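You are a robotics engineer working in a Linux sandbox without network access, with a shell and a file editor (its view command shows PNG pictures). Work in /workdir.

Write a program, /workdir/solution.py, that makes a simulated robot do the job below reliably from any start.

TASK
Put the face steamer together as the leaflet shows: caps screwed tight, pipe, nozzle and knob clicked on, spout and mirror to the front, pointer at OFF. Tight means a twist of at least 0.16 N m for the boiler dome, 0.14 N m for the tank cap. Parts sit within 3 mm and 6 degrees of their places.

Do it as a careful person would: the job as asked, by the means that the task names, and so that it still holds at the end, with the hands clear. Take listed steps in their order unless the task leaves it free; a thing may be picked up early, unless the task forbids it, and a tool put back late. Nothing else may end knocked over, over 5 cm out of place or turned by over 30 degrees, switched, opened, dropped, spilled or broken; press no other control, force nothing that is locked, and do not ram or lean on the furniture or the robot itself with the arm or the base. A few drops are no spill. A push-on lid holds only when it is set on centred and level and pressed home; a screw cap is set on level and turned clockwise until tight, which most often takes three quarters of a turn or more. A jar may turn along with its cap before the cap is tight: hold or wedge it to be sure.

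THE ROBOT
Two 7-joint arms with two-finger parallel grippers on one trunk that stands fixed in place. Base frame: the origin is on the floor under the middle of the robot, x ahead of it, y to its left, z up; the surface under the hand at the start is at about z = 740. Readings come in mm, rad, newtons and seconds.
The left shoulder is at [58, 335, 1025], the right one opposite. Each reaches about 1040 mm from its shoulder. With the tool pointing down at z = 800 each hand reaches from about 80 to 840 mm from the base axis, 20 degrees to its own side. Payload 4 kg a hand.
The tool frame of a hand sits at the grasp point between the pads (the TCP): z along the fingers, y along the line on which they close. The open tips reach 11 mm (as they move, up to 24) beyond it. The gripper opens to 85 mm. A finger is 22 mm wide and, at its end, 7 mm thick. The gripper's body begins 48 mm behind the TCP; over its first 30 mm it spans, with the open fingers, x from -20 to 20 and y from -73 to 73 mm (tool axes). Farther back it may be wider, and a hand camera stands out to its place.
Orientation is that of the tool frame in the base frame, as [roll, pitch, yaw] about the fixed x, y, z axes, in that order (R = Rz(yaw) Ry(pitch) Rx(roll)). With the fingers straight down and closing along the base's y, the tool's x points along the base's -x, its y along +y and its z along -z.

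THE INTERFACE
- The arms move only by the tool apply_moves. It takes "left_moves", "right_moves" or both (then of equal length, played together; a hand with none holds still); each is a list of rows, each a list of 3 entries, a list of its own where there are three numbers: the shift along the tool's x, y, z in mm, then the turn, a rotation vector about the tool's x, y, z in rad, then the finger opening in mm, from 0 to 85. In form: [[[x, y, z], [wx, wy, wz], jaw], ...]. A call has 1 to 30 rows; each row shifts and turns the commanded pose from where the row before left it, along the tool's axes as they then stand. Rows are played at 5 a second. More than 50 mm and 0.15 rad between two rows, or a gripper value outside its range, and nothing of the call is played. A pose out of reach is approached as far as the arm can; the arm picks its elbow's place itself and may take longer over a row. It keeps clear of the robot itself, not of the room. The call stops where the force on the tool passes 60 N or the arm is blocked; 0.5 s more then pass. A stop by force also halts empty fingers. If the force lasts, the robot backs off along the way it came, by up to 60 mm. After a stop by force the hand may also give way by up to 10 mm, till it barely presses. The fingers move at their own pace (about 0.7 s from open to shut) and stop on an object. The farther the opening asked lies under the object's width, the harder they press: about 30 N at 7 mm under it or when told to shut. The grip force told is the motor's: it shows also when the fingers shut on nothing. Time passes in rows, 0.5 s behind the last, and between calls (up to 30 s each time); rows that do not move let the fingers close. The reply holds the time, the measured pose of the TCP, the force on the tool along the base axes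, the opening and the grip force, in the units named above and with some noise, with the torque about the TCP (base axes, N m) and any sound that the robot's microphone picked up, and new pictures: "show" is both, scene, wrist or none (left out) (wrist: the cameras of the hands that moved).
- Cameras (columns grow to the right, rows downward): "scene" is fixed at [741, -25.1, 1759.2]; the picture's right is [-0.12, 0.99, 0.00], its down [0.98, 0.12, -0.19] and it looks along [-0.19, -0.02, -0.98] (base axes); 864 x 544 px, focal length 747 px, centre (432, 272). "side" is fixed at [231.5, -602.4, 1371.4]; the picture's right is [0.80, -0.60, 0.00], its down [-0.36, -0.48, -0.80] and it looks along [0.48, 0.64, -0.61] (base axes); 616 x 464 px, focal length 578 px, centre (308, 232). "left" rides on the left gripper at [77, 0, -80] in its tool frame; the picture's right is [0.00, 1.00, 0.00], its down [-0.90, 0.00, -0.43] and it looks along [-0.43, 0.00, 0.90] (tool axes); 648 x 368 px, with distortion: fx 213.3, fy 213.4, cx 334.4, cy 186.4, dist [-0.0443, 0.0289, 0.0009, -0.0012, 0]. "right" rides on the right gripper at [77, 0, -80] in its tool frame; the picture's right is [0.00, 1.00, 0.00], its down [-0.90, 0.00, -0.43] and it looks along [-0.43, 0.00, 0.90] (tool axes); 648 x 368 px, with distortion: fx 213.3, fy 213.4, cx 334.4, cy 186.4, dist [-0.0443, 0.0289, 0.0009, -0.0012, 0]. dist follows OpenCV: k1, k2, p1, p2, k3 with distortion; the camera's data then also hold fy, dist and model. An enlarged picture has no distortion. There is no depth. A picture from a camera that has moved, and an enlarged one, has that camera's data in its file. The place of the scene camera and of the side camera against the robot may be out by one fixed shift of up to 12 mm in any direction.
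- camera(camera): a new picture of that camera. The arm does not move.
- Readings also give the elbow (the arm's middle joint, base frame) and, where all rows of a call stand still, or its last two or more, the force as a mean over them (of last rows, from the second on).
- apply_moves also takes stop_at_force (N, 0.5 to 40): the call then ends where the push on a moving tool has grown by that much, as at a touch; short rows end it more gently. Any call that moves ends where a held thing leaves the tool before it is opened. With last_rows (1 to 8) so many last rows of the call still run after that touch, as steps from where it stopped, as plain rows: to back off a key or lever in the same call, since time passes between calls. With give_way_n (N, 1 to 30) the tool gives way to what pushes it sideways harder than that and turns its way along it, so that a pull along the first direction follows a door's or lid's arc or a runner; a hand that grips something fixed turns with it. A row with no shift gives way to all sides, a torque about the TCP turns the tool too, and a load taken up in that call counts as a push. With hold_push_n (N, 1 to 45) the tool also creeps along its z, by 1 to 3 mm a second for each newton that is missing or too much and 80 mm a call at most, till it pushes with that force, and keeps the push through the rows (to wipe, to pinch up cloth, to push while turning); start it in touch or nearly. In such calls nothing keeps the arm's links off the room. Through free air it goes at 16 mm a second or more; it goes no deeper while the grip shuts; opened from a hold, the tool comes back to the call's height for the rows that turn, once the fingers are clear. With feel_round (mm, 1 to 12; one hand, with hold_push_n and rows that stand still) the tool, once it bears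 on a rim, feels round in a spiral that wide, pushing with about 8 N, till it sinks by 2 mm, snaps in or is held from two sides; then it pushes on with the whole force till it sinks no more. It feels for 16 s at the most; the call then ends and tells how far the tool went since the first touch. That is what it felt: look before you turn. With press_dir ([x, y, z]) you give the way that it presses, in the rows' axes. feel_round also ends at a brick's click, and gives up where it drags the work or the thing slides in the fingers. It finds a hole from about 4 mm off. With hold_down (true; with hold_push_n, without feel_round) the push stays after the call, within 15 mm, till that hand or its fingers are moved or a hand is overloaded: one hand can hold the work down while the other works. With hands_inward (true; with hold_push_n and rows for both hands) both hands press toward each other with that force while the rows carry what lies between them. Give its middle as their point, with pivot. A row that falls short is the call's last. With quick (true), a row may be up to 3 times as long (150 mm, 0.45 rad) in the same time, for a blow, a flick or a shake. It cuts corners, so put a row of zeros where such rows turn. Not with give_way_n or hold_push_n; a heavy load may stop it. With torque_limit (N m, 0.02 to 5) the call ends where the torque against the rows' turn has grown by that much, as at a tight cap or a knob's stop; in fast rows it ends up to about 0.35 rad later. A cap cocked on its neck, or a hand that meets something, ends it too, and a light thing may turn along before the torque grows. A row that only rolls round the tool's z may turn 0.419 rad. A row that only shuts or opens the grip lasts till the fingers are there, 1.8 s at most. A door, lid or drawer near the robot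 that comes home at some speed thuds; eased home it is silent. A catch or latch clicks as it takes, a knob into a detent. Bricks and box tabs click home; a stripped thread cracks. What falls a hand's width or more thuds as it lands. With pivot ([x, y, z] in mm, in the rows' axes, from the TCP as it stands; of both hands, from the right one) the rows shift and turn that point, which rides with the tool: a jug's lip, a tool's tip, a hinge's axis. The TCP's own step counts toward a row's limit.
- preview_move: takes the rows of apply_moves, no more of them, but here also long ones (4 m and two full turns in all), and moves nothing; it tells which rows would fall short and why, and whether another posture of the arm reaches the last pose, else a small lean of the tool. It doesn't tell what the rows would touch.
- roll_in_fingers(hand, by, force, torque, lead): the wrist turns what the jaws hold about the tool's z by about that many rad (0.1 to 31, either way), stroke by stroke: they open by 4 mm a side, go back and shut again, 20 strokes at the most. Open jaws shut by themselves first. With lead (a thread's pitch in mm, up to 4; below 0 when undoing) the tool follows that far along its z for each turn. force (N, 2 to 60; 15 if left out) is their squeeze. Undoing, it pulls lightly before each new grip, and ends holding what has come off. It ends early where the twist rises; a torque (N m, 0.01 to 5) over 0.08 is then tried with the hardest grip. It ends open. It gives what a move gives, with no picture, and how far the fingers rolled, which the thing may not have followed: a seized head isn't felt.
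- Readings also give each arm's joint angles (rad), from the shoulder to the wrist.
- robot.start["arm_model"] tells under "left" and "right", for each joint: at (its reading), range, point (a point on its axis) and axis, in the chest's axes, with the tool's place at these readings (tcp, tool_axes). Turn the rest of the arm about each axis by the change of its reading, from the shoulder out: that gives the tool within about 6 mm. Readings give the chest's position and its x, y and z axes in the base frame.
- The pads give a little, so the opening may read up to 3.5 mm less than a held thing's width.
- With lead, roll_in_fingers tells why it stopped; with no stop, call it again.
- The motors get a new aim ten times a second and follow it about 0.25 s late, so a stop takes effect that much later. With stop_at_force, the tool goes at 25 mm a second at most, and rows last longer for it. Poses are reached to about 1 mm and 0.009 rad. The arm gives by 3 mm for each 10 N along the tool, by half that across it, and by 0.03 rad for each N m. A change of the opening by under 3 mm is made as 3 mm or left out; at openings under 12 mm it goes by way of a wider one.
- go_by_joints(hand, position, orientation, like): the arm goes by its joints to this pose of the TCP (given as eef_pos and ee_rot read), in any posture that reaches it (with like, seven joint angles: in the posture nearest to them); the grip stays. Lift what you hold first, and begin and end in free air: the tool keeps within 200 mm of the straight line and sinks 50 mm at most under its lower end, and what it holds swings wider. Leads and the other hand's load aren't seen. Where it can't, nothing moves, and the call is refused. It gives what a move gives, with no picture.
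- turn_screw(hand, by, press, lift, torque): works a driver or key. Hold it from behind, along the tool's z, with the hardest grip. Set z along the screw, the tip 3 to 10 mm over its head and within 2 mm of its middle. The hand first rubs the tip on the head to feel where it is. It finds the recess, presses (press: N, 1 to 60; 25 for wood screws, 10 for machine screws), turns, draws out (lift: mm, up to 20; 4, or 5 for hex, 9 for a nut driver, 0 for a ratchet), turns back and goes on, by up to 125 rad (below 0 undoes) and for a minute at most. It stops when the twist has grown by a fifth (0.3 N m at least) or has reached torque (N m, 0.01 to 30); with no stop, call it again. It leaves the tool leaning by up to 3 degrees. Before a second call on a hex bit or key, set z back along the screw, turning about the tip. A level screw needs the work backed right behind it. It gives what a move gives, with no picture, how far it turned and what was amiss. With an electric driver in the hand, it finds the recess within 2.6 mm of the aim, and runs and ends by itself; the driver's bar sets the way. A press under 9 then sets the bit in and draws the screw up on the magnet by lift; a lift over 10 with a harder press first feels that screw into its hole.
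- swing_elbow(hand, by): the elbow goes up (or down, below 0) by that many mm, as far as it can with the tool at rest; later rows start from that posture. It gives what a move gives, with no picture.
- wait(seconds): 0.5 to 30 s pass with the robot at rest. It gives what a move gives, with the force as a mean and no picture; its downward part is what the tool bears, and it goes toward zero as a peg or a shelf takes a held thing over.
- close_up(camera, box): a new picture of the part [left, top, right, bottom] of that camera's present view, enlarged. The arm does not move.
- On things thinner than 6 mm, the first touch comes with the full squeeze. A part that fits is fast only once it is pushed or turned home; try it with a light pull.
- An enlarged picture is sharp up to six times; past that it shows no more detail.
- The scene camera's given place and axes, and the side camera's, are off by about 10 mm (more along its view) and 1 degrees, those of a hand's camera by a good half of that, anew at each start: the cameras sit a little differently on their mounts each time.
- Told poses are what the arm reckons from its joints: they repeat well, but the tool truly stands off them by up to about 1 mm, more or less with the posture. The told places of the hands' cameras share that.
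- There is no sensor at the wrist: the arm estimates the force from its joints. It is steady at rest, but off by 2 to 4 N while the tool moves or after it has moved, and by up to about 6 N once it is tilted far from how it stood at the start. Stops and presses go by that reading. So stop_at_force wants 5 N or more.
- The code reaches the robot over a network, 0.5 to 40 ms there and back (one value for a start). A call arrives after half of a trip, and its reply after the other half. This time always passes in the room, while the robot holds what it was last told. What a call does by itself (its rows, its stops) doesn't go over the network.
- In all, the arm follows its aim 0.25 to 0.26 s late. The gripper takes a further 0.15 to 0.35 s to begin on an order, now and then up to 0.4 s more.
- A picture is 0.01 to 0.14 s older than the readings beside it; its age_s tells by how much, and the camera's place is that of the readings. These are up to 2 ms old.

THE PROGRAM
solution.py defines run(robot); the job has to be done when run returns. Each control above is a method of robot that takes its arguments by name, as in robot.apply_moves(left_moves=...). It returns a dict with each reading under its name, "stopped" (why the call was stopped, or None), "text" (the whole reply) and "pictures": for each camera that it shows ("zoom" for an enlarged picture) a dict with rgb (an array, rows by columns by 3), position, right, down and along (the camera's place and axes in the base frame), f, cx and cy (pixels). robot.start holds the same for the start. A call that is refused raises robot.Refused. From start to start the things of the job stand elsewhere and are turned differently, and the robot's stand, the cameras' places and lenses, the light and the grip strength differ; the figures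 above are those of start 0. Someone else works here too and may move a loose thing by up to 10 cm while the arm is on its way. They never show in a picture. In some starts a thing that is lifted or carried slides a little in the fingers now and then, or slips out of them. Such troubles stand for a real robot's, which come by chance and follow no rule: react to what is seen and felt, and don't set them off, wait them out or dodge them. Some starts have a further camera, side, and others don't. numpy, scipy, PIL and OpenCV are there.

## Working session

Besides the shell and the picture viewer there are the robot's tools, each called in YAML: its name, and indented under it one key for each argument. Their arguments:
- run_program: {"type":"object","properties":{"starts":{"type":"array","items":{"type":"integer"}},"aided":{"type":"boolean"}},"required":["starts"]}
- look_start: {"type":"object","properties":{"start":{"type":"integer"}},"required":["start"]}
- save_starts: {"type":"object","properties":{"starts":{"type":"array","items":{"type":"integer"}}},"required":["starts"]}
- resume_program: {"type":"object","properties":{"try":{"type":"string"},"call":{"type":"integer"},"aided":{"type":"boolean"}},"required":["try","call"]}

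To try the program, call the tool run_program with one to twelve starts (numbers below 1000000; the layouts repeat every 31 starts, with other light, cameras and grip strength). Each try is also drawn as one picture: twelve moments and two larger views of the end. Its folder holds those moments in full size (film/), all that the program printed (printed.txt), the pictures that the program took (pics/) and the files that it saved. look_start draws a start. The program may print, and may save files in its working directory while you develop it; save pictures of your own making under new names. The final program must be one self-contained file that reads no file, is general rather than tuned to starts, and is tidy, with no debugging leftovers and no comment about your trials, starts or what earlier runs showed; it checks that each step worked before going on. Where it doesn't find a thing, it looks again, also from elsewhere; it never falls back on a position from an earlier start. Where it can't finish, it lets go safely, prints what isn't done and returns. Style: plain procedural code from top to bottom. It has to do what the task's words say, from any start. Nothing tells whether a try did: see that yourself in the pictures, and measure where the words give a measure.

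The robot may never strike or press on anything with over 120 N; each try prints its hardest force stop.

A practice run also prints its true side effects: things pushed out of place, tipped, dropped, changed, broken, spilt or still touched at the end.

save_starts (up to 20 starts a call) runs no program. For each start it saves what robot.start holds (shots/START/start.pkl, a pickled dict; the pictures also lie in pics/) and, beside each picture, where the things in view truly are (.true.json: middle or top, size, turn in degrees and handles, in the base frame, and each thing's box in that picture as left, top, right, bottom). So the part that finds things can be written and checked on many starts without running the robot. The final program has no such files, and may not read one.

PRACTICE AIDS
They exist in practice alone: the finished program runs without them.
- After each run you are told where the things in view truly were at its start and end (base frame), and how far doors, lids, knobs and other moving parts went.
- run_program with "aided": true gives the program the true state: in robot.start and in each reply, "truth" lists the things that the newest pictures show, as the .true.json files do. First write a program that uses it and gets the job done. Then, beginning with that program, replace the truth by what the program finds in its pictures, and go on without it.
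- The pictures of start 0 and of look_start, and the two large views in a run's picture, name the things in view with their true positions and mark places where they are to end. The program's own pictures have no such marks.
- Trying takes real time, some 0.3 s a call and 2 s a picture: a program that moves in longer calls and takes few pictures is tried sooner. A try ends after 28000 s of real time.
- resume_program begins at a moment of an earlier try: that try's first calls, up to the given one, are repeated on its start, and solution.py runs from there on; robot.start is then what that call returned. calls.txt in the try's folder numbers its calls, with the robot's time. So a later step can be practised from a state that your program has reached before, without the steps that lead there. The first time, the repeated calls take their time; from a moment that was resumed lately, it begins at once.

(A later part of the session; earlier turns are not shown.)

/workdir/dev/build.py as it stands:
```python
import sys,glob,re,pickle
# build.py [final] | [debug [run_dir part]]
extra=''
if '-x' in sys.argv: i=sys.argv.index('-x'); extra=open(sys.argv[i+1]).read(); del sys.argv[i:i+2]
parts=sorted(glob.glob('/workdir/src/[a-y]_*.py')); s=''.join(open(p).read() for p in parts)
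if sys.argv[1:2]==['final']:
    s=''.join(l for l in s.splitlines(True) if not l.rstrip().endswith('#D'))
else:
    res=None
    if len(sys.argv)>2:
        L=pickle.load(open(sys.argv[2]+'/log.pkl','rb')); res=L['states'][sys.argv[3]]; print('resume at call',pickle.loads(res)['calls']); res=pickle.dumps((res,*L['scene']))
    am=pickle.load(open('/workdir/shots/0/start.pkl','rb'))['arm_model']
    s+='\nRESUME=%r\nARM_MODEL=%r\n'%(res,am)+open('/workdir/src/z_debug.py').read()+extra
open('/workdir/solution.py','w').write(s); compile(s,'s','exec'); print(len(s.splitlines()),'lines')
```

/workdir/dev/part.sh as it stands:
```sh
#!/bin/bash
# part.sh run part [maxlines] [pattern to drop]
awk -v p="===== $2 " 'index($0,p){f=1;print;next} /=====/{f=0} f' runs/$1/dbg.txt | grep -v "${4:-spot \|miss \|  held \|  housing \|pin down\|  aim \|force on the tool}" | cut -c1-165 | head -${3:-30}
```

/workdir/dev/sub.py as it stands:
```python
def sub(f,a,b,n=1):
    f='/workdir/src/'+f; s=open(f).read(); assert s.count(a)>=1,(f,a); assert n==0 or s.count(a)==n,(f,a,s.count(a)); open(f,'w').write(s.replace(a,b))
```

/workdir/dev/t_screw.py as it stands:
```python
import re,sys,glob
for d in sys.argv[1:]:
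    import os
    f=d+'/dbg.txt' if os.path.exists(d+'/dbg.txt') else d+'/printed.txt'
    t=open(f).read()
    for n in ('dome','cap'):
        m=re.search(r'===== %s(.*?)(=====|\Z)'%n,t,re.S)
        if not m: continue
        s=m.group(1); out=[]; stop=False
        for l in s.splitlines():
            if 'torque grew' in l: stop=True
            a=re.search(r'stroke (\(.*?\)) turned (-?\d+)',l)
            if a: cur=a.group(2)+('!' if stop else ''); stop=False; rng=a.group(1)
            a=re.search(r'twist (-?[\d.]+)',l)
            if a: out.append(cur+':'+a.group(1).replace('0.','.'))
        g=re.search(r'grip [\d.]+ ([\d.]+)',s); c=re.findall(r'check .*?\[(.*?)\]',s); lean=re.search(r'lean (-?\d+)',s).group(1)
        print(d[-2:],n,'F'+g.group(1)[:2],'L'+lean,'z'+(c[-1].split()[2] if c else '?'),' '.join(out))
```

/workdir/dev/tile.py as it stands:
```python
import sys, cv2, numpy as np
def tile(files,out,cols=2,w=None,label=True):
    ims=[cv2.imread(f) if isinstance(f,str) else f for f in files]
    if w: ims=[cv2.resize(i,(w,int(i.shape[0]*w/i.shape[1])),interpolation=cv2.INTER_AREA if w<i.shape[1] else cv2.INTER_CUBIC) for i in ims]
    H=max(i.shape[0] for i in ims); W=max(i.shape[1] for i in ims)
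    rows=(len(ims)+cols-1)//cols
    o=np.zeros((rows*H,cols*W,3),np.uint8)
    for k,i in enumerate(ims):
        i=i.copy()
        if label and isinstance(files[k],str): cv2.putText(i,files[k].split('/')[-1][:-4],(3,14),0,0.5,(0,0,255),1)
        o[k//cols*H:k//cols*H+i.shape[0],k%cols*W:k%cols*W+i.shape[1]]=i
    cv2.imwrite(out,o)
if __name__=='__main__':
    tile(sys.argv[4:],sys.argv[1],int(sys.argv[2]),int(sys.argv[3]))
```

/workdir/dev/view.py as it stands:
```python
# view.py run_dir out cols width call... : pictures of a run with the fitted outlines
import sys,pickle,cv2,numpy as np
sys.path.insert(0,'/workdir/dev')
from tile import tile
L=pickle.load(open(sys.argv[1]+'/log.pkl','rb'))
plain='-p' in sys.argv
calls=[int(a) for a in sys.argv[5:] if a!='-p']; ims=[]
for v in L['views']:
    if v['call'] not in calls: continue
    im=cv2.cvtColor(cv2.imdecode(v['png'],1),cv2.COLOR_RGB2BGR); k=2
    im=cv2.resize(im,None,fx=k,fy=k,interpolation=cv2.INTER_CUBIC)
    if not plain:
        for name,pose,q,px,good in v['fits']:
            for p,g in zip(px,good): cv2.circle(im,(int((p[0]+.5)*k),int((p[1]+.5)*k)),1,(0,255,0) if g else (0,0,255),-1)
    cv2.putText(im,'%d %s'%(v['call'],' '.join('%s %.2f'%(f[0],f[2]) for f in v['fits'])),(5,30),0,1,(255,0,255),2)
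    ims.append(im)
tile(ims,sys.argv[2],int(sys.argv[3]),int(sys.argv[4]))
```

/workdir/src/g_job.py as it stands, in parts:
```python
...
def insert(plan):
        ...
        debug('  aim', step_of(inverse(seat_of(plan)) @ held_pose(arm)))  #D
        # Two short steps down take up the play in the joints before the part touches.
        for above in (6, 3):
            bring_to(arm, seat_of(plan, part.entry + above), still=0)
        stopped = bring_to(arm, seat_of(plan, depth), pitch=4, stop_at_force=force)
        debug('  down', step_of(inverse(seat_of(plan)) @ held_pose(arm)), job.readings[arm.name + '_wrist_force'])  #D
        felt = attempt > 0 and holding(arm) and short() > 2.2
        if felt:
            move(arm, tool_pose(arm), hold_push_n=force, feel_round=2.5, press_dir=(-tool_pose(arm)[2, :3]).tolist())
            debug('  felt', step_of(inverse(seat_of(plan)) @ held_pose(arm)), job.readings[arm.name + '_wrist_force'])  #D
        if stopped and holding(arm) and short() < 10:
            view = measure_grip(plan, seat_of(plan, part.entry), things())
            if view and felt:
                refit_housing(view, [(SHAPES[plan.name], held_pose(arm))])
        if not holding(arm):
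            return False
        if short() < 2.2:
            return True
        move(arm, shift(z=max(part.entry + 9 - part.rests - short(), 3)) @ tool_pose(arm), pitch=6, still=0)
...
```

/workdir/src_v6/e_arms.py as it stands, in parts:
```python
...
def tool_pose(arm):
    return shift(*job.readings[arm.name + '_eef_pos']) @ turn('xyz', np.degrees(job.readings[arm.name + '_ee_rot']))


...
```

```bash
cd /workdir; export OMP_NUM_THREADS=1; python3 dev/t_screw.py runs/025_start*; for d in runs/025_start*; do echo $d $(grep -c "heard: thud\|thud" $d/dbg.txt) $(grep -c "left the" $d/dbg.txt) $(grep -c inspect $d/dbg.txt) $(grep -c "felt" $d/dbg.txt) $(grep -c "may not" $d/dbg.txt); done
```

```text
17 dome F21 L0 z0.12 56:-.06 231:-.02 406:.02 538!:-.27 546:.67
17 cap F21 L0 z0.54 175:.06 350:.00 525:.09 543!:.01 551:.46
18 dome F37 L0 z0.05 56:.03 231:.02 406:.02 532!:-.33 540:.45
18 cap F40 L0 z0.57 63:.05 238:.00 413:.04 536!:-.05 544:.85
19 dome F26 L0 z0.29 49:.04 224:-.10 399:.04 545!:-.26 553:.69
19 cap F26 L0 z0.63 161:.16 336:.09 511:-.04 544!:-.02 552:.47
20 dome F29 L0 z0.16 49:.03 224:.05 399:.06 418!:-.01 426:-.01 434:-.13 442:.01 450:-.01 530!:-.31 538:.16 546:.81
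20 cap F29 L8 z0.44 35:-.06 98:-.01 161:-.07 224:-.08 287:.14 350:-.09 413:.16 476:-.18 539:.08 550!:-.14 558:.76
21 dome F31 L0 z-0.09 49:-.07 224:.05 399:-.04 536!:-.29 544:.82
21 cap F31 L0 z0.46 147:.05 322:.07 497:.18 535!:-.02 543:.56
22 dome F41 L0 z0.1 49:.06 224:.04 399:-.03 526!:-.17 534:.27 542:.31 550:.81
22 cap F41 L15 z0.45 28:.03 105:.00 182:.03 259:.04 336:.06 413:-.02 490:.07 551!:.01 559:.92
23 dome F38 L0 z-0.3 49:.05 224:.03 399:.02 541!:-.07 546!:-.21 554:.75
23 cap F37 L0 z0.54 168:.02 343:.06 518:.00 544!:.01 552:.64
24 dome F32 L8 z-0.1 28:.00 126:.03 224:.12 322:-.04 420:-.03 518:-.22 540!:-.20 548:.74
24 cap F36 L8 z0.33 56:.02 161:.18 266:.10 371:-.02 476:-.01 544!:-.01 550!:.08 558:.72
25 dome F22 L0 z0.04 56:.05 231:-.07 406:.00 533!:-.19 541:.49
25 cap F23 L15 z0.38 28:-.02 98:.14 168:.01 238:.00 308:.06 378:.01 448:-.05 518:.23 541!:-.04 549:.48
26 dome F25 L0 z-0.26 56:.03 231:.01 406:.04 536!:-.29 544:.39 552:.21 560:.71
26 cap F25 L8 z0.3 63:-.04 175:.08 287:.26 399:.15 511:.08 540!:-.05 548:.53
27 dome F19 L0 z0.3 56:.03 231:.03 406:-.03 581:-.06 756:.02 931:.01 1106:.09 56:.01 231:.04 377!:-.42 385:.60
27 cap F19 L0 z0.52 161:.03 336:-.02 511:.12 557!:-.04 565:.52
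28 dome F22 L8 z0.13 28:.01 112:.04 196:.08 280:-.15 364:-.09 448:.01 532:.22 541!:-.26 549:.03 557:.47
28 cap F17 L15 z0.43 35:.05 98:.02 161:.06 224:.07 287:-.04 350:.05 413:.00 476:.00 539:.24 546!:-.02 554:.32 562:.24 570:.17 578:.40
runs/025_start217 0 0 6 0 0
runs/025_start218 0 0 0 1 0
runs/025_start219 0 0 1 1 0
runs/025_start220 0 0 0 1 0
runs/025_start221 0 0 0 0 0
runs/025_start222 0 1 3 0 0
runs/025_start223 0 0 1 0 0
runs/025_start224 0 0 1 1 0
runs/025_start225 0 0 2 3 0
runs/025_start226 0 0 0 1 0
runs/025_start227 0 0 1 1 0
runs/025_start228 0 0 0 0 0
```

```bash
cd /workdir; dev/part.sh 025_start227 dome 90 | cut -c1-230; grep -n "inspect\|missing\|=====" runs/025_start217/dbg.txt | cut -c1-200
```

```text
[162 291] ===== dome real 638 cpu 41
[162 291] plan dome left cost 0.7 w 60.0 lean 0 tilt 0->0 tool -0/-0->0/0 wind 83->62 bend 37->72 
[166 299]   hover 0.52 [-0.03 -0.09  0.41 -0.04 -0.02  0.  ] 
[169 306]   grip 59.70 19.70 [ 0.47  0.07  0.56 -0.14 -0.02 -0.22]
[172 312]        chose 0.65 w 59.70 
[174 313]        chose 0.64 w 59.70 
[178 319]   down [ 0.27  0.36 19.33  0.01 -0.13  0.16] [0.9, 0.0, -0.5]
[180 321]        chose 0.64 w 59.70 
[184 327]   down [ 0.64  0.74 19.09  0.05 -0.26 -0.18] [0.9, -0.2, 0.0]
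[185 345]   felt [-2.09  1.78  2.59 -0.06 -0.09  0.11] [-3.6, 5.7, 6.9]
[186 345]        chose 0.65 w 58.90 
[187 350]   stroke (-56, 175) turned 56 off [-2.54 -0.37 11.92] [0.06, 0.27, 0.02] [0.4, 2.2, 13.4] 58.90
[188 352]      twist 0.03 [0.07, 0.21, -0.01] [1.5, 0.4, 0.7] 
[189 358]      back [ 1.23  1.4  16.63]
[191 366]   stroke (-56, 175) turned 231 off [-1.8  -0.26 16.37] [0.49, 0.26, 0.08] [0.0, 0.5, 10.4] 59.70
[192 368]      twist 0.03 [0.21, 0.16, 0.05] [0.9, -0.8, 1.1] 
[193 374]      back [ 1.85  1.07 15.18]
[195 382]   stroke (-56, 175) turned 406 off [-1.26 -0.2  15.41] [-0.05, 0.44, 0.04] [-3.6, 1.4, 11.7] 59.70
[196 383]      twist -0.03 [0.09, 0.05, 0.07] [0.3, -0.1, 1.2] 
[197 389]      back [ 2.47  1.59 13.82]
[199 397]   stroke (-56, 175) turned 581 off [-1.23 -0.1  14.19] [-0.59, 0.39, 0.04] [-4.4, 5.9, 16.3] 59.70
[200 399]      twist -0.06 [0.03, -0.24, 0.1] [-0.9, -0.1, 3.7] 
[201 405]      back [ 3.05  1.7  12.91]
[203 412]   stroke (-56, 175) turned 756 off [-1.23 -0.1  14.09] [0.06, 0.18, 0.09] [-3.1, 4.1, 15.0] 59.10
[204 414]      twist 0.02 [0.18, -0.06, 0.07] [0.0, -0.4, 1.1] 
[205 420]      back [ 3.37  2.01 12.81]
[207 428]   stroke (-56, 175) turned 931 off [-0.38 -0.01 14.3 ] [-1.1, 0.08, 0.03] [-7.2, 9.0, 13.8] 59.10
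[208 430]      twist 0.01 [0.26, -0.02, 0.02] [-0.1, -1.3, 0.6] 
[209 436]      back [ 3.49  1.75 13.01]
[211 444]   stroke (-56, 175) turned 1106 off [-0.55  0.13 14.2 ] [-0.36, 0.52, -0.02] [-7.1, 1.8, 17.0] 59.10
[212 446]      twist 0.09 [-0.09, 0.21, -0.11] [1.0, 0.4, 2.7] 
[215 448]   check 0.46/0.49 [ 0.49  0.31  2.76 -0.09  0.07  0.  ] [ 0.43  0.25  3.31  0.06 -0.12  0.  ] 
[219 458]   grip 59.90 19.10 [-0.84 -0.38  0.4   0.16  0.08  0.27]
[220 460]   stroke (-56, 175) turned 56 off [-0.25 -0.06 -1.27] [0.11, 0.36, 0.0] [-1.5, 1.5, 4.8] 59.90
[221 462]      twist 0.01 [0.07, 0.37, -0.01] [2.7, -0.5, 1.0] 
[222 468]      back [ 1.53 -0.84  0.64]
[224 476]   stroke (-56, 175) turned 231 off [1.74 0.02 0.18] [0.47, 0.23, 0.08] [-7.0, 0.7, 6.3] 59.70
[225 478]      twist 0.04 [-0.05, 0.18, 0.04] [1.1, 1.1, -0.6] 
[226 484]      back [ 1.26 -0.1   2.28]
[228 490]    ! stopped in row 22 (left hand): the torque grew by the amount asked
[228 490]   stroke (-56, 175) turned 377 off [1.71 0.07 2.44] [0.39, -0.19, -0.37] [-1.2, -2.6, 0.9] 59.10
[229 492]      twist -0.42 [0.11, -0.1, 0.05] [0.5, 0.1, 0.7] 
[230 492]      back [-0.59  0.22 -0.16]
[232 496]   stroke (-56, 175) turned 385 off [-1.51  0.02 -0.56] [0.1, 0.34, 0.58] [5.1, -1.0, 2.8] 58.90
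[233 497]      twist 0.60 [0.07, 0.23, -0.02] [1.7, -0.3, 1.7] 
[236 500]   check 0.51/0.49 [ 0.21  0.28  0.3   0.15 -0.16 -0.  ] [ 0.25  0.36  0.32  0.23 -0.21 -0.  ] 
[236 500] The dome is in place.
33:[30 66] ===== cup real 153 cpu 19
37:[34 79] missing cup 0.00 
45:[42 95] inspect cup [564. 284. 744.] score 0.38 [568.55 275.16 743.44] 
47:[48 118] inspect cup [496. 216. 744.] score 0 [0. 0. 0.] 
49:[54 134] inspect cup [520.   211.39 744.  ] score 0.01 [550.78 201.59 756.95] 
67:[73 165] ===== tank real 343 cpu 34
92:[99 204] ===== filter real 433 cpu 36
110:[118 232] ===== ring real 491 cpu 37
129:[144 273] ===== basket real 579 cpu 39
146:[163 299] ===== cucumber real 638 cpu 40
163:[182 326] ===== dome real 698 cpu 42
201:[220 414] ===== cap real 918 cpu 44
234:[258 509] ===== knob real 1158 cpu 46
255:[284 546] ===== vial real 1241 cpu 47
273:[303 574] ===== battery real 1304 cpu 48
291:[322 602] ===== pipe real 1360 cpu 49
311:[349 648] ===== nozzle real 1450 cpu 50
360:[385 702] inspect nozzle [625.38 340.74 744.  ] score 0.29 [640.26 373.51 747.75] 
368:[393 729] inspect nozzle [632. 384. 744.] score 0.68 [636.34 354.37 763.95] 
381:[417 791] inspect nozzle [420.92  19.66 740.  ] score 0.65 [419.57  20.32 740.12] 
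406:[444 840] ===== mirror real 1799 cpu 88
```

View /workdir/runs/025_start227/film.png

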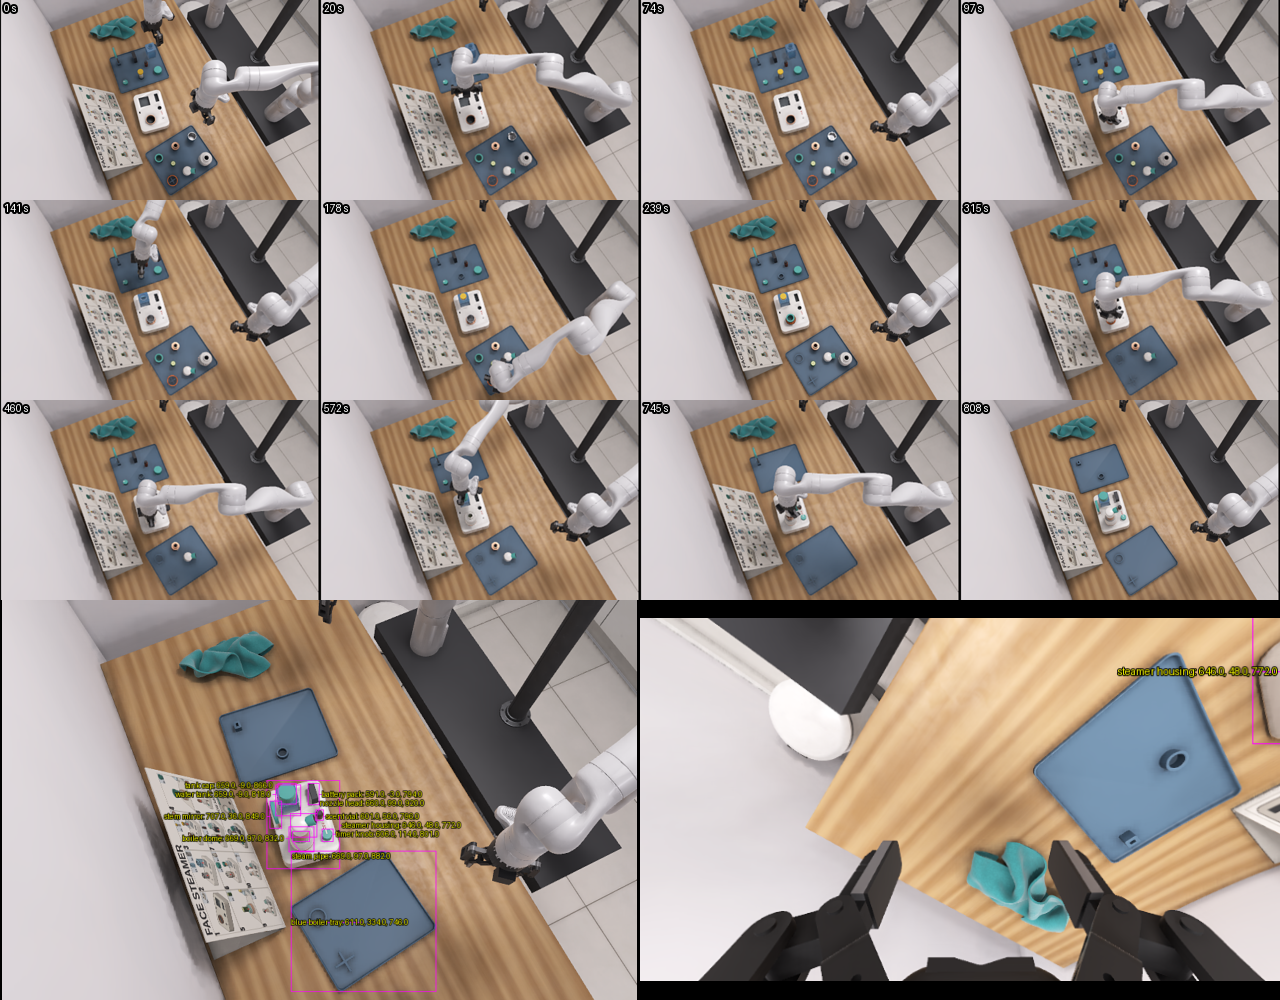

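```bash
cd /workdir; sed -n 183,190p runs/025_start227/calls.txt | cut -c1-400; grep -h -B3 -A7 " felt " runs/025_start{218,219,220,224,225,226}/dbg.txt | grep -v "held\|housing" | cut -c1-200
```

```text
183 324.1 s apply_moves
184 327.2 s apply_moves
185 345.3 s apply_moves
186 345.4 s close_up
187 350.2 s apply_moves
188 351.8 s apply_moves
189 357.7 s apply_moves
190 359.1 s apply_moves
[74 134]    ! stopped in row 4 (right hand): the force on the tool changed by as much as was asked
[74 134]   down [-0.8  -1.29 20.35  0.1   0.23  0.1 ] [0.6, -2.7, 1.5]
[75 144]   felt [ 1.39  1.25  1.5  -2.34  0.13 -0.44] [-0.6, -1.0, 0.9]
[76 144]        chose 0.42 w 52.00 
--
[381 670]   aim [ 0.2   0.25 29.51 -0.02 -0.28  0.06]
[384 673]    ! stopped in row 4 (right hand): the force on the tool changed by as much as was asked
[384 673]   down [-0.01  0.44 19.21 -0.14  0.01  0.18] [0.3, 0.1, -0.9]
[385 691]   felt [-0.92  1.14 -0.84  0.79  0.92 -1.01] [3.1, 2.5, 6.6]
[386 691]        chose 0.73 w 56.80 
[393 697]   check 0.57/0.58 [ 0.55 -0.61 -0.25  2.15 -0.1   0.07] [ 1.14 -0.8  -0.22  2.08 -0.37  0.04] 
--
[72 137]    ! stopped in row 4 (right hand): the force on the tool changed by as much as was asked
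[72 137]   down [-0.03  0.72 19.97  0.37 -0.32 -0.15] [-0.5, 0.2, 2.3]
[73 141]   felt [-1.61  1.18  0.68  0.6   0.37  0.45] [0.1, -0.2, 2.2]
[74 141]        chose 0.43 w 52.10 
--
[70 146]    ! stopped in row 4 (right hand): the force on the tool changed by as much as was asked
[70 146]   down [-0.16  0.24 20.59  0.08  0.23  0.2 ] [0.0, -0.5, 1.5]
[71 153]   felt [ 0.5  -0.1   0.9  -0.73 -0.    0.08] [-0.4, -1.0, 1.0]
[72 153]        chose 0.43 w 51.90 
--
[90 189]   aim [ 0.56  0.1  29.04 -0.23 -0.04 -0.06]
[93 192]    ! stopped in row 5 (right hand): the force on the tool changed by as much as was asked
[93 192]   down [-0.14  0.42 19.84  0.17 -0.26 -0.  ] [0.3, 0.0, 0.2]
[94 210]   felt [ 0.65  0.9  19.57 -0.17  0.77 -0.7 ] [2.8, 1.1, 6.4]
[96 210]        chose 0.48 w 52.10 
[98 212]        chose 0.51 w 52.10 
--
[102 216]    ! stopped in row 6 (right hand): the force on the tool changed by as much as was asked
[102 216]   down [-1.12 -0.69 19.56 -0.33  0.41 -0.09] [-0.2, -0.7, 0.3]
[103 223]   felt [-1.11  0.7   0.77 -0.78  0.18  0.05] [-0.5, 0.2, 0.1]
[104 223]        chose 0.44 w 52.10 
--
[355 645]    ! stopped in row 4 (right hand): the force on the tool changed by as much as was asked
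[355 645]   down [ 1.04 -0.97 26.34 -0.31 -0.09 -0.27] [0.4, 0.6, 0.4]
[356 650]   felt [ 2.01  1.74  0.64 -0.31  0.03  0.3 ] [1.3, 1.0, 0.7]
[357 650]        chose 0.72 w 46.00 
[360 653]   check 0.49/0.56 [ 0.45  0.44  0.98 -1.4   0.93 -0.29] [ 1.06  1.56  1.44 -0.5   0.23  0.2 ] 
[360 653] The battery is in place.
--
[268 479]    ! stopped in row 5 (right hand): the force on the tool changed by as much as was asked
[268 479]   down [-0.55 -0.22  5.55  0.37  0.1  -0.01] [0.1, -2.0, -0.3]
[269 482]   felt [-0.47 -0.53  0.18  0.34 -0.3  -0.08] [-1.1, -0.6, 0.4]
[270 482]        chose 0.63 w 27.60 
[271 483]   pushed [-0.91 -0.84  0.19 -0.07  0.2  -0.13] [-2.5, -0.5, 2.6]
[275 490]    ! heard: snap
[275 490]   press [ 0.16  0.67  1.32 -0.2   0.04  0.45] [-5.1, -5.3, 17.9]
```

```bash
cd /workdir; grep -h "the commanded" runs/*/printed.txt runs/*/dbg.txt 2>/dev/null | cut -c1-500 | sort | uniq -c | sort -rn | head -5; grep -rh -i "felt round\|feel\|first touch" runs/*/printed.txt | cut -c1-600 | head -5; dev/part.sh 025_start217 nozzle 100 | cut -c1-200
```

```text
      1 ring 72.1 grip:[5, -23, 25] t1 w4.0  lift:[12, -25, 55] t0 w0.0 ['stopped in row 3 (left hand): the held thing left the tool; the commanded pose is now the measured one'] up:[3, -46, 154] t0 w0.0  carry:[-258, 127, 156] t0 w0.0  shot:[-258, 127, 156] t0 w0.0  back:[11, -26, 55] t0 w0.0 
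      1 [93 171] X feel [-0.65 -1.36 23.08] [-1.12 -1.72 20.58] -> [ 0.42 -0.17  0.89  0.24  0.8  -0.01] t 7 [-1.7, -0.5, 1.0] ['the right tool went since the first touch: [-2.1, -1.2, -19.6]', 'stopped in row 2 (right hand): it sank and bears again, or is held from two sides; the commanded pose is now the measured one']
      1 [76 153]    ! right joints allow a turn about the tool's z of: [6.283, -0.698] | stopped in row 19 (right hand): the force on the tool changed by as much as was asked; the commanded pose now lies on the row's line, as far along as the tool got
      1 [75 145] X feel [-1.64 -0.5  22.25] [-2.01 -0.73 20.15] -> [-0.03  0.75 -0.04  0.18  0.5  -0.03] t 8 [-0.3, -1.5, 0.2] ['the right tool went since the first touch: [-2.2, -0.8, -19.9]', 'stopped in row 2 (right hand): it sank and bears again, or is held from two sides; the commanded pose is now the measured one']
      1 [59 126]    ! right joints allow a turn about the tool's z of: [5.934, -0.698] | stopped in row 10 (right hand): the force on the tool changed by as much as was asked; the commanded pose now lies on the row's line, as far along as the tool got
[349 648] ===== nozzle real 1450 cpu 50
[349 648] plan nozzle left cost 5.1 w 42.0 lean 0 tilt 0->0 tool 0/0->0/0 wind 123->179 bend 50->85 
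[353 656]   hover 0.74 [ 0.18  0.23  0.21 -0.   -0.01  0.15] 
[356 662]   grip 41.70 27.30 [-0.16 -0.97  0.19  0.1  -0.17  0.08]
[359 668]        chose 0.13 w 41.30 
[361 669]        chose 0.22 w 41.30 
[363 671]        chose 0.21 w 41.30 
[365 672]        chose 0.20 w 41.30 
[367 673]        chose 0.22 w 41.30 
[369 675]        chose 0.21 w 41.30 
[372 680]        chose 0.22 w 41.30 
[374 682]        chose 0.25 w 41.30 
[376 684]   set down [ 0.09  0.54 18.2   0.19 -0.28  0.  ] [1.1, 1.0, 0.3]
[385 702] inspect nozzle [625.38 340.74 744.  ] score 0.29 [640.26 373.51 747.75] 
[393 729] inspect nozzle [632. 384. 744.] score 0.68 [636.34 354.37 763.95] 
[393 729] plan nozzle left cost 17.3 w 62.0 lean -45 tilt 81->0 tool -33/21->45/0 wind 185->32 bend 36->88 staged
[397 750]   hover 0.63 [ 0.23 -0.33  0.28 -0.69 -0.74  1.22] 
[400 756]   grip 61.60 21.80 [-0.35  0.37 -0.46  0.31 -0.04  0.22]
[404 770]        chose 0.60 w 61.60 
[406 771]        chose 0.64 w 61.60 
[408 774]   set down [-0.45  0.52  0.37 -0.16  0.03  0.12] [0.9, -0.8, 3.0]
[417 791] inspect nozzle [420.92  19.66 740.  ] score 0.65 [419.57  20.32 740.12] 
[417 791] plan nozzle left cost 3.2 w 42.0 lean 0 tilt 0->0 tool -0/-0->0/0 wind 152->23 bend 38->85 
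[421 807]   hover 0.69 [ 0.15  0.19  0.09 -0.01  0.01 -0.06] 
[424 814]   grip 42.10 27.30 [ 0.36 -0.23 -0.53  0.1   0.01  0.09]
[427 820]        chose 0.72 w 42.10 
[429 821]        chose 0.76 w 42.10 
[433 826]   down [ 0.01  0.24  4.91 -0.01  0.05 -0.07] [-0.8, -0.3, 1.2]
[434 826]        chose 0.77 w 42.10 
[435 828]   pushed [-0.14  0.44  4.67  0.22  0.09 -0.03] [-2.8, 0.9, 8.5]
[439 836]    ! heard: snap
[439 836]   press [-0.9  -0.08  0.86  0.21 -0.69 -0.06] [-3.0, 2.6, 20.2]
[444 840]   check 0.71/0.71 [-0.03  0.33 -0.06  0.01  0.   -0.07] [-0.05  0.37 -0.07  0.05  0.04 -0.08] 
[444 840] The nozzle is in place.
```

```bash
cd /workdir; export OMP_NUM_THREADS=1; sed -n 311,360p runs/025_start217/dbg.txt | cut -c1-160; python3 dev/view.py runs/025_start217 /tmp/v.png 2 648 353 359 361 374
```

```text
[349 648] ===== nozzle real 1450 cpu 50
[349 648] plan nozzle left cost 5.1 w 42.0 lean 0 tilt 0->0 tool 0/0->0/0 wind 123->179 bend 50->85 
[353 656]   hover 0.74 [ 0.18  0.23  0.21 -0.   -0.01  0.15] 
[356 662]   grip 41.70 27.30 [-0.16 -0.97  0.19  0.1  -0.17  0.08]
[359 668]   held 0.13 [ 0.01 -0.41  0.01 -0.02 -0.31 -0.04]
[359 668]   held 0.20 [-0.88 -0.11 -4.28  0.01 -4.56  0.98]
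[359 668]   held 0.20 [ 4.98  0.17 -9.59  0.1   3.93  2.43]
[359 668]   held 0.19 [  2.25  -0.11 -19.48   0.01  -0.74  -0.89]
[359 668]        chose 0.13 w 41.30 
[361 669]   held 0.10 [ 0.02 -0.19  0.02 -0.05 -0.24  0.11]
[361 669]   held 0.20 [-2.38 -0.12 -3.9   0.03  1.14  1.6 ]
[361 669]   held 0.22 [  6.2    0.17 -12.59   0.04  -0.64   3.09]
[361 669]   held 0.19 [  5.06   0.09 -22.39   0.06  -0.92   1.1 ]
[361 669]        chose 0.22 w 41.30 
[363 671]   held 0.08 [-0.06 -0.19 -0.01 -0.05  0.15  0.13]
[363 671]   held 0.16 [-2.48 -0.26 -4.39 -0.01  2.75  1.35]
[363 671]   held 0.19 [  7.68   0.12 -10.67   0.08   2.2    1.25]
[363 671]   held 0.21 [  3.    -0.27 -19.96  -0.06   7.04   8.58]
[363 671]        chose 0.21 w 41.30 
[365 672]   held 0.08 [-0.06 -0.12 -0.02 -0.05  0.32  0.11]
[365 672]   held 0.15 [-1.99 -0.22  0.01  0.04 -2.46  1.  ]
[365 672]   held 0.18 [ 6.02  0.1  -8.71  0.06 -4.25 -0.8 ]
[365 672]   held 0.20 [  1.38  -0.45 -18.63  -0.15   7.18   9.16]
[365 672]        chose 0.20 w 41.30 
[367 673]   held 0.07 [-0.07 -0.28 -0.   -0.06 -0.03  0.07]
[367 673]   held 0.18 [-1.53 -0.19 -4.2   0.02 -0.32  0.41]
[367 673]   held 0.17 [ 6.42  0.23 -9.57  0.08 -0.95  3.63]
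[367 673]   held 0.22 [ -0.42  -0.75 -15.86  -0.22  11.92   9.77]
[367 673]        chose 0.22 w 41.30 
[369 675]   held 0.10 [ 0.02 -0.1   0.02 -0.04 -0.12  0.07]
[369 675]   held 0.16 [-0.88 -0.41  3.91 -0.04 -1.63  0.01]
[369 675]   held 0.21 [  7.4   -0.02 -10.41   0.05   3.85   2.3 ]
[369 675]   held 0.18 [  8.07  -0.09 -23.97  -0.   -10.43  -1.02]
[369 675]        chose 0.21 w 41.30 
[371 680]    miss [-0.95 -0.99 -0.7  -0.18 -0.34  0.  ] [-0.056, 0.834, -0.066, 1.353, 0.068, 0.962, 0.962]
[372 680]   held 0.10 [-0.02 -0.14 -0.01 -0.04  0.1   0.16]
[372 680]   held 0.22 [-2.05 -0.5   6.15 -0.    1.03 -0.42]
[372 680]   held 0.18 [  6.28   0.09 -11.68   0.01  -5.21   2.05]
[372 680]   held 0.22 [  3.78  -0.25 -20.82  -0.01   8.76   8.53]
[372 680]        chose 0.22 w 41.30 
[374 682]   held 0.08 [ 0.06 -0.09  0.   -0.01 -0.08 -0.04]
[374 682]   held 0.19 [-3.77  0.02 -3.96 -0.03 -4.43 -1.36]
[374 682]   held 0.22 [  3.87  -0.11 -10.48  -0.11   5.69   0.73]
[374 682]   held 0.25 [  3.7   -0.23 -21.08  -0.08   6.88   8.48]
[374 682]        chose 0.25 w 41.30 
[376 684]    ! stopped in row 3 (left hand): the force on the tool changed by as much as was asked
[376 684]   set down [ 0.09  0.54 18.2   0.19 -0.28  0.  ] [1.1, 1.0, 0.3]
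[380 694]    miss [ 0.18  1.24 -0.36  0.21 -0.17  0.21] [-0.349, 0.703, -0.606, 1.382, 0.408, 1.176, 2.662]
[385 702]   pin down nozzle 0.27/38 0.10/92 0.12/67 0.05/153 0.14/69 0.29/35 0.08/109 0.08/78 0.05/123 0.08/77 0.08/78 0.07/109 0.01/144 0.05/144 0.02/40
[385 702] inspect nozzle [625.38 340.74 744.  ] score 0.29 [640.26 373.51 747.75] 
```

View /tmp/v.png

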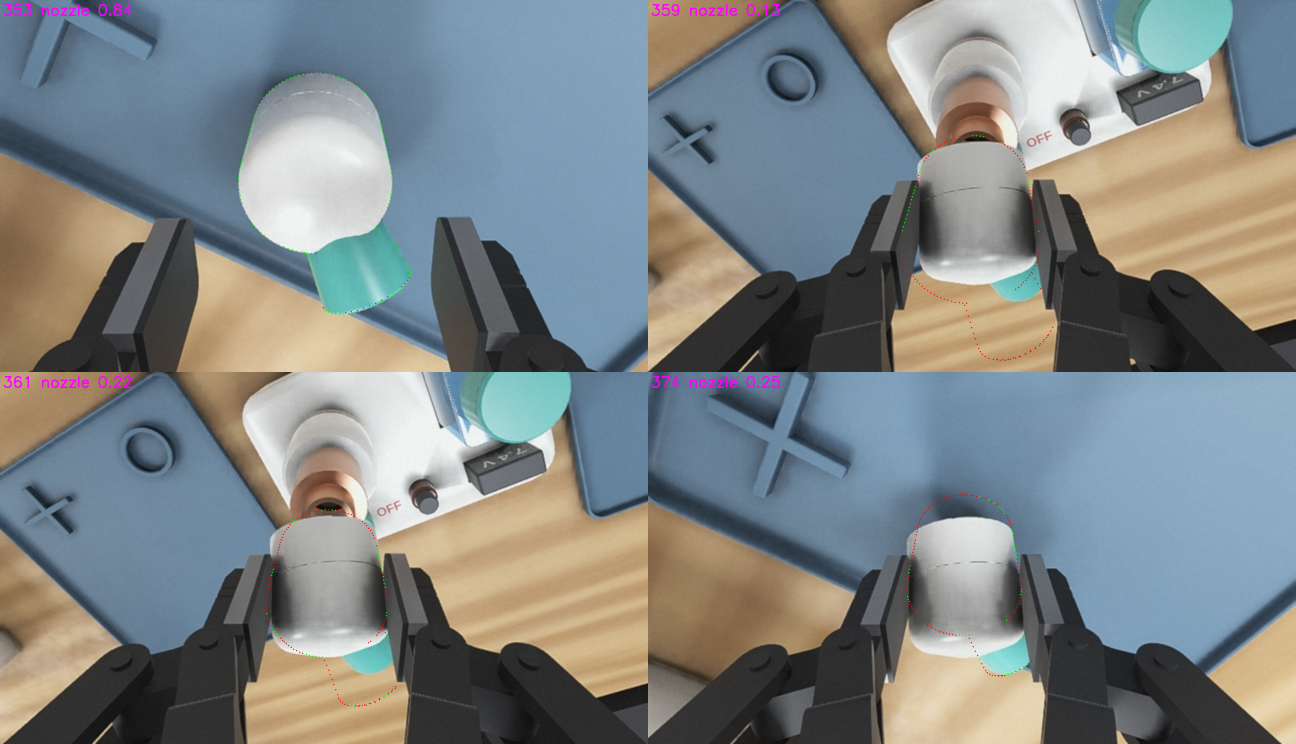

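```bash
cd /workdir; python3 - <<'EOF'
exec(open('dev/sub.py').read())
sub('g_job.py','''press_dir=(-tool_pose(arm)[2, :3]).tolist())
''','''press_dir=(-tool_pose(arm)[2, :3]).tolist())
            arm.aim = tool_pose(arm)
''')
EOF
python3 dev/build.py
```

```text
1795 lines
```

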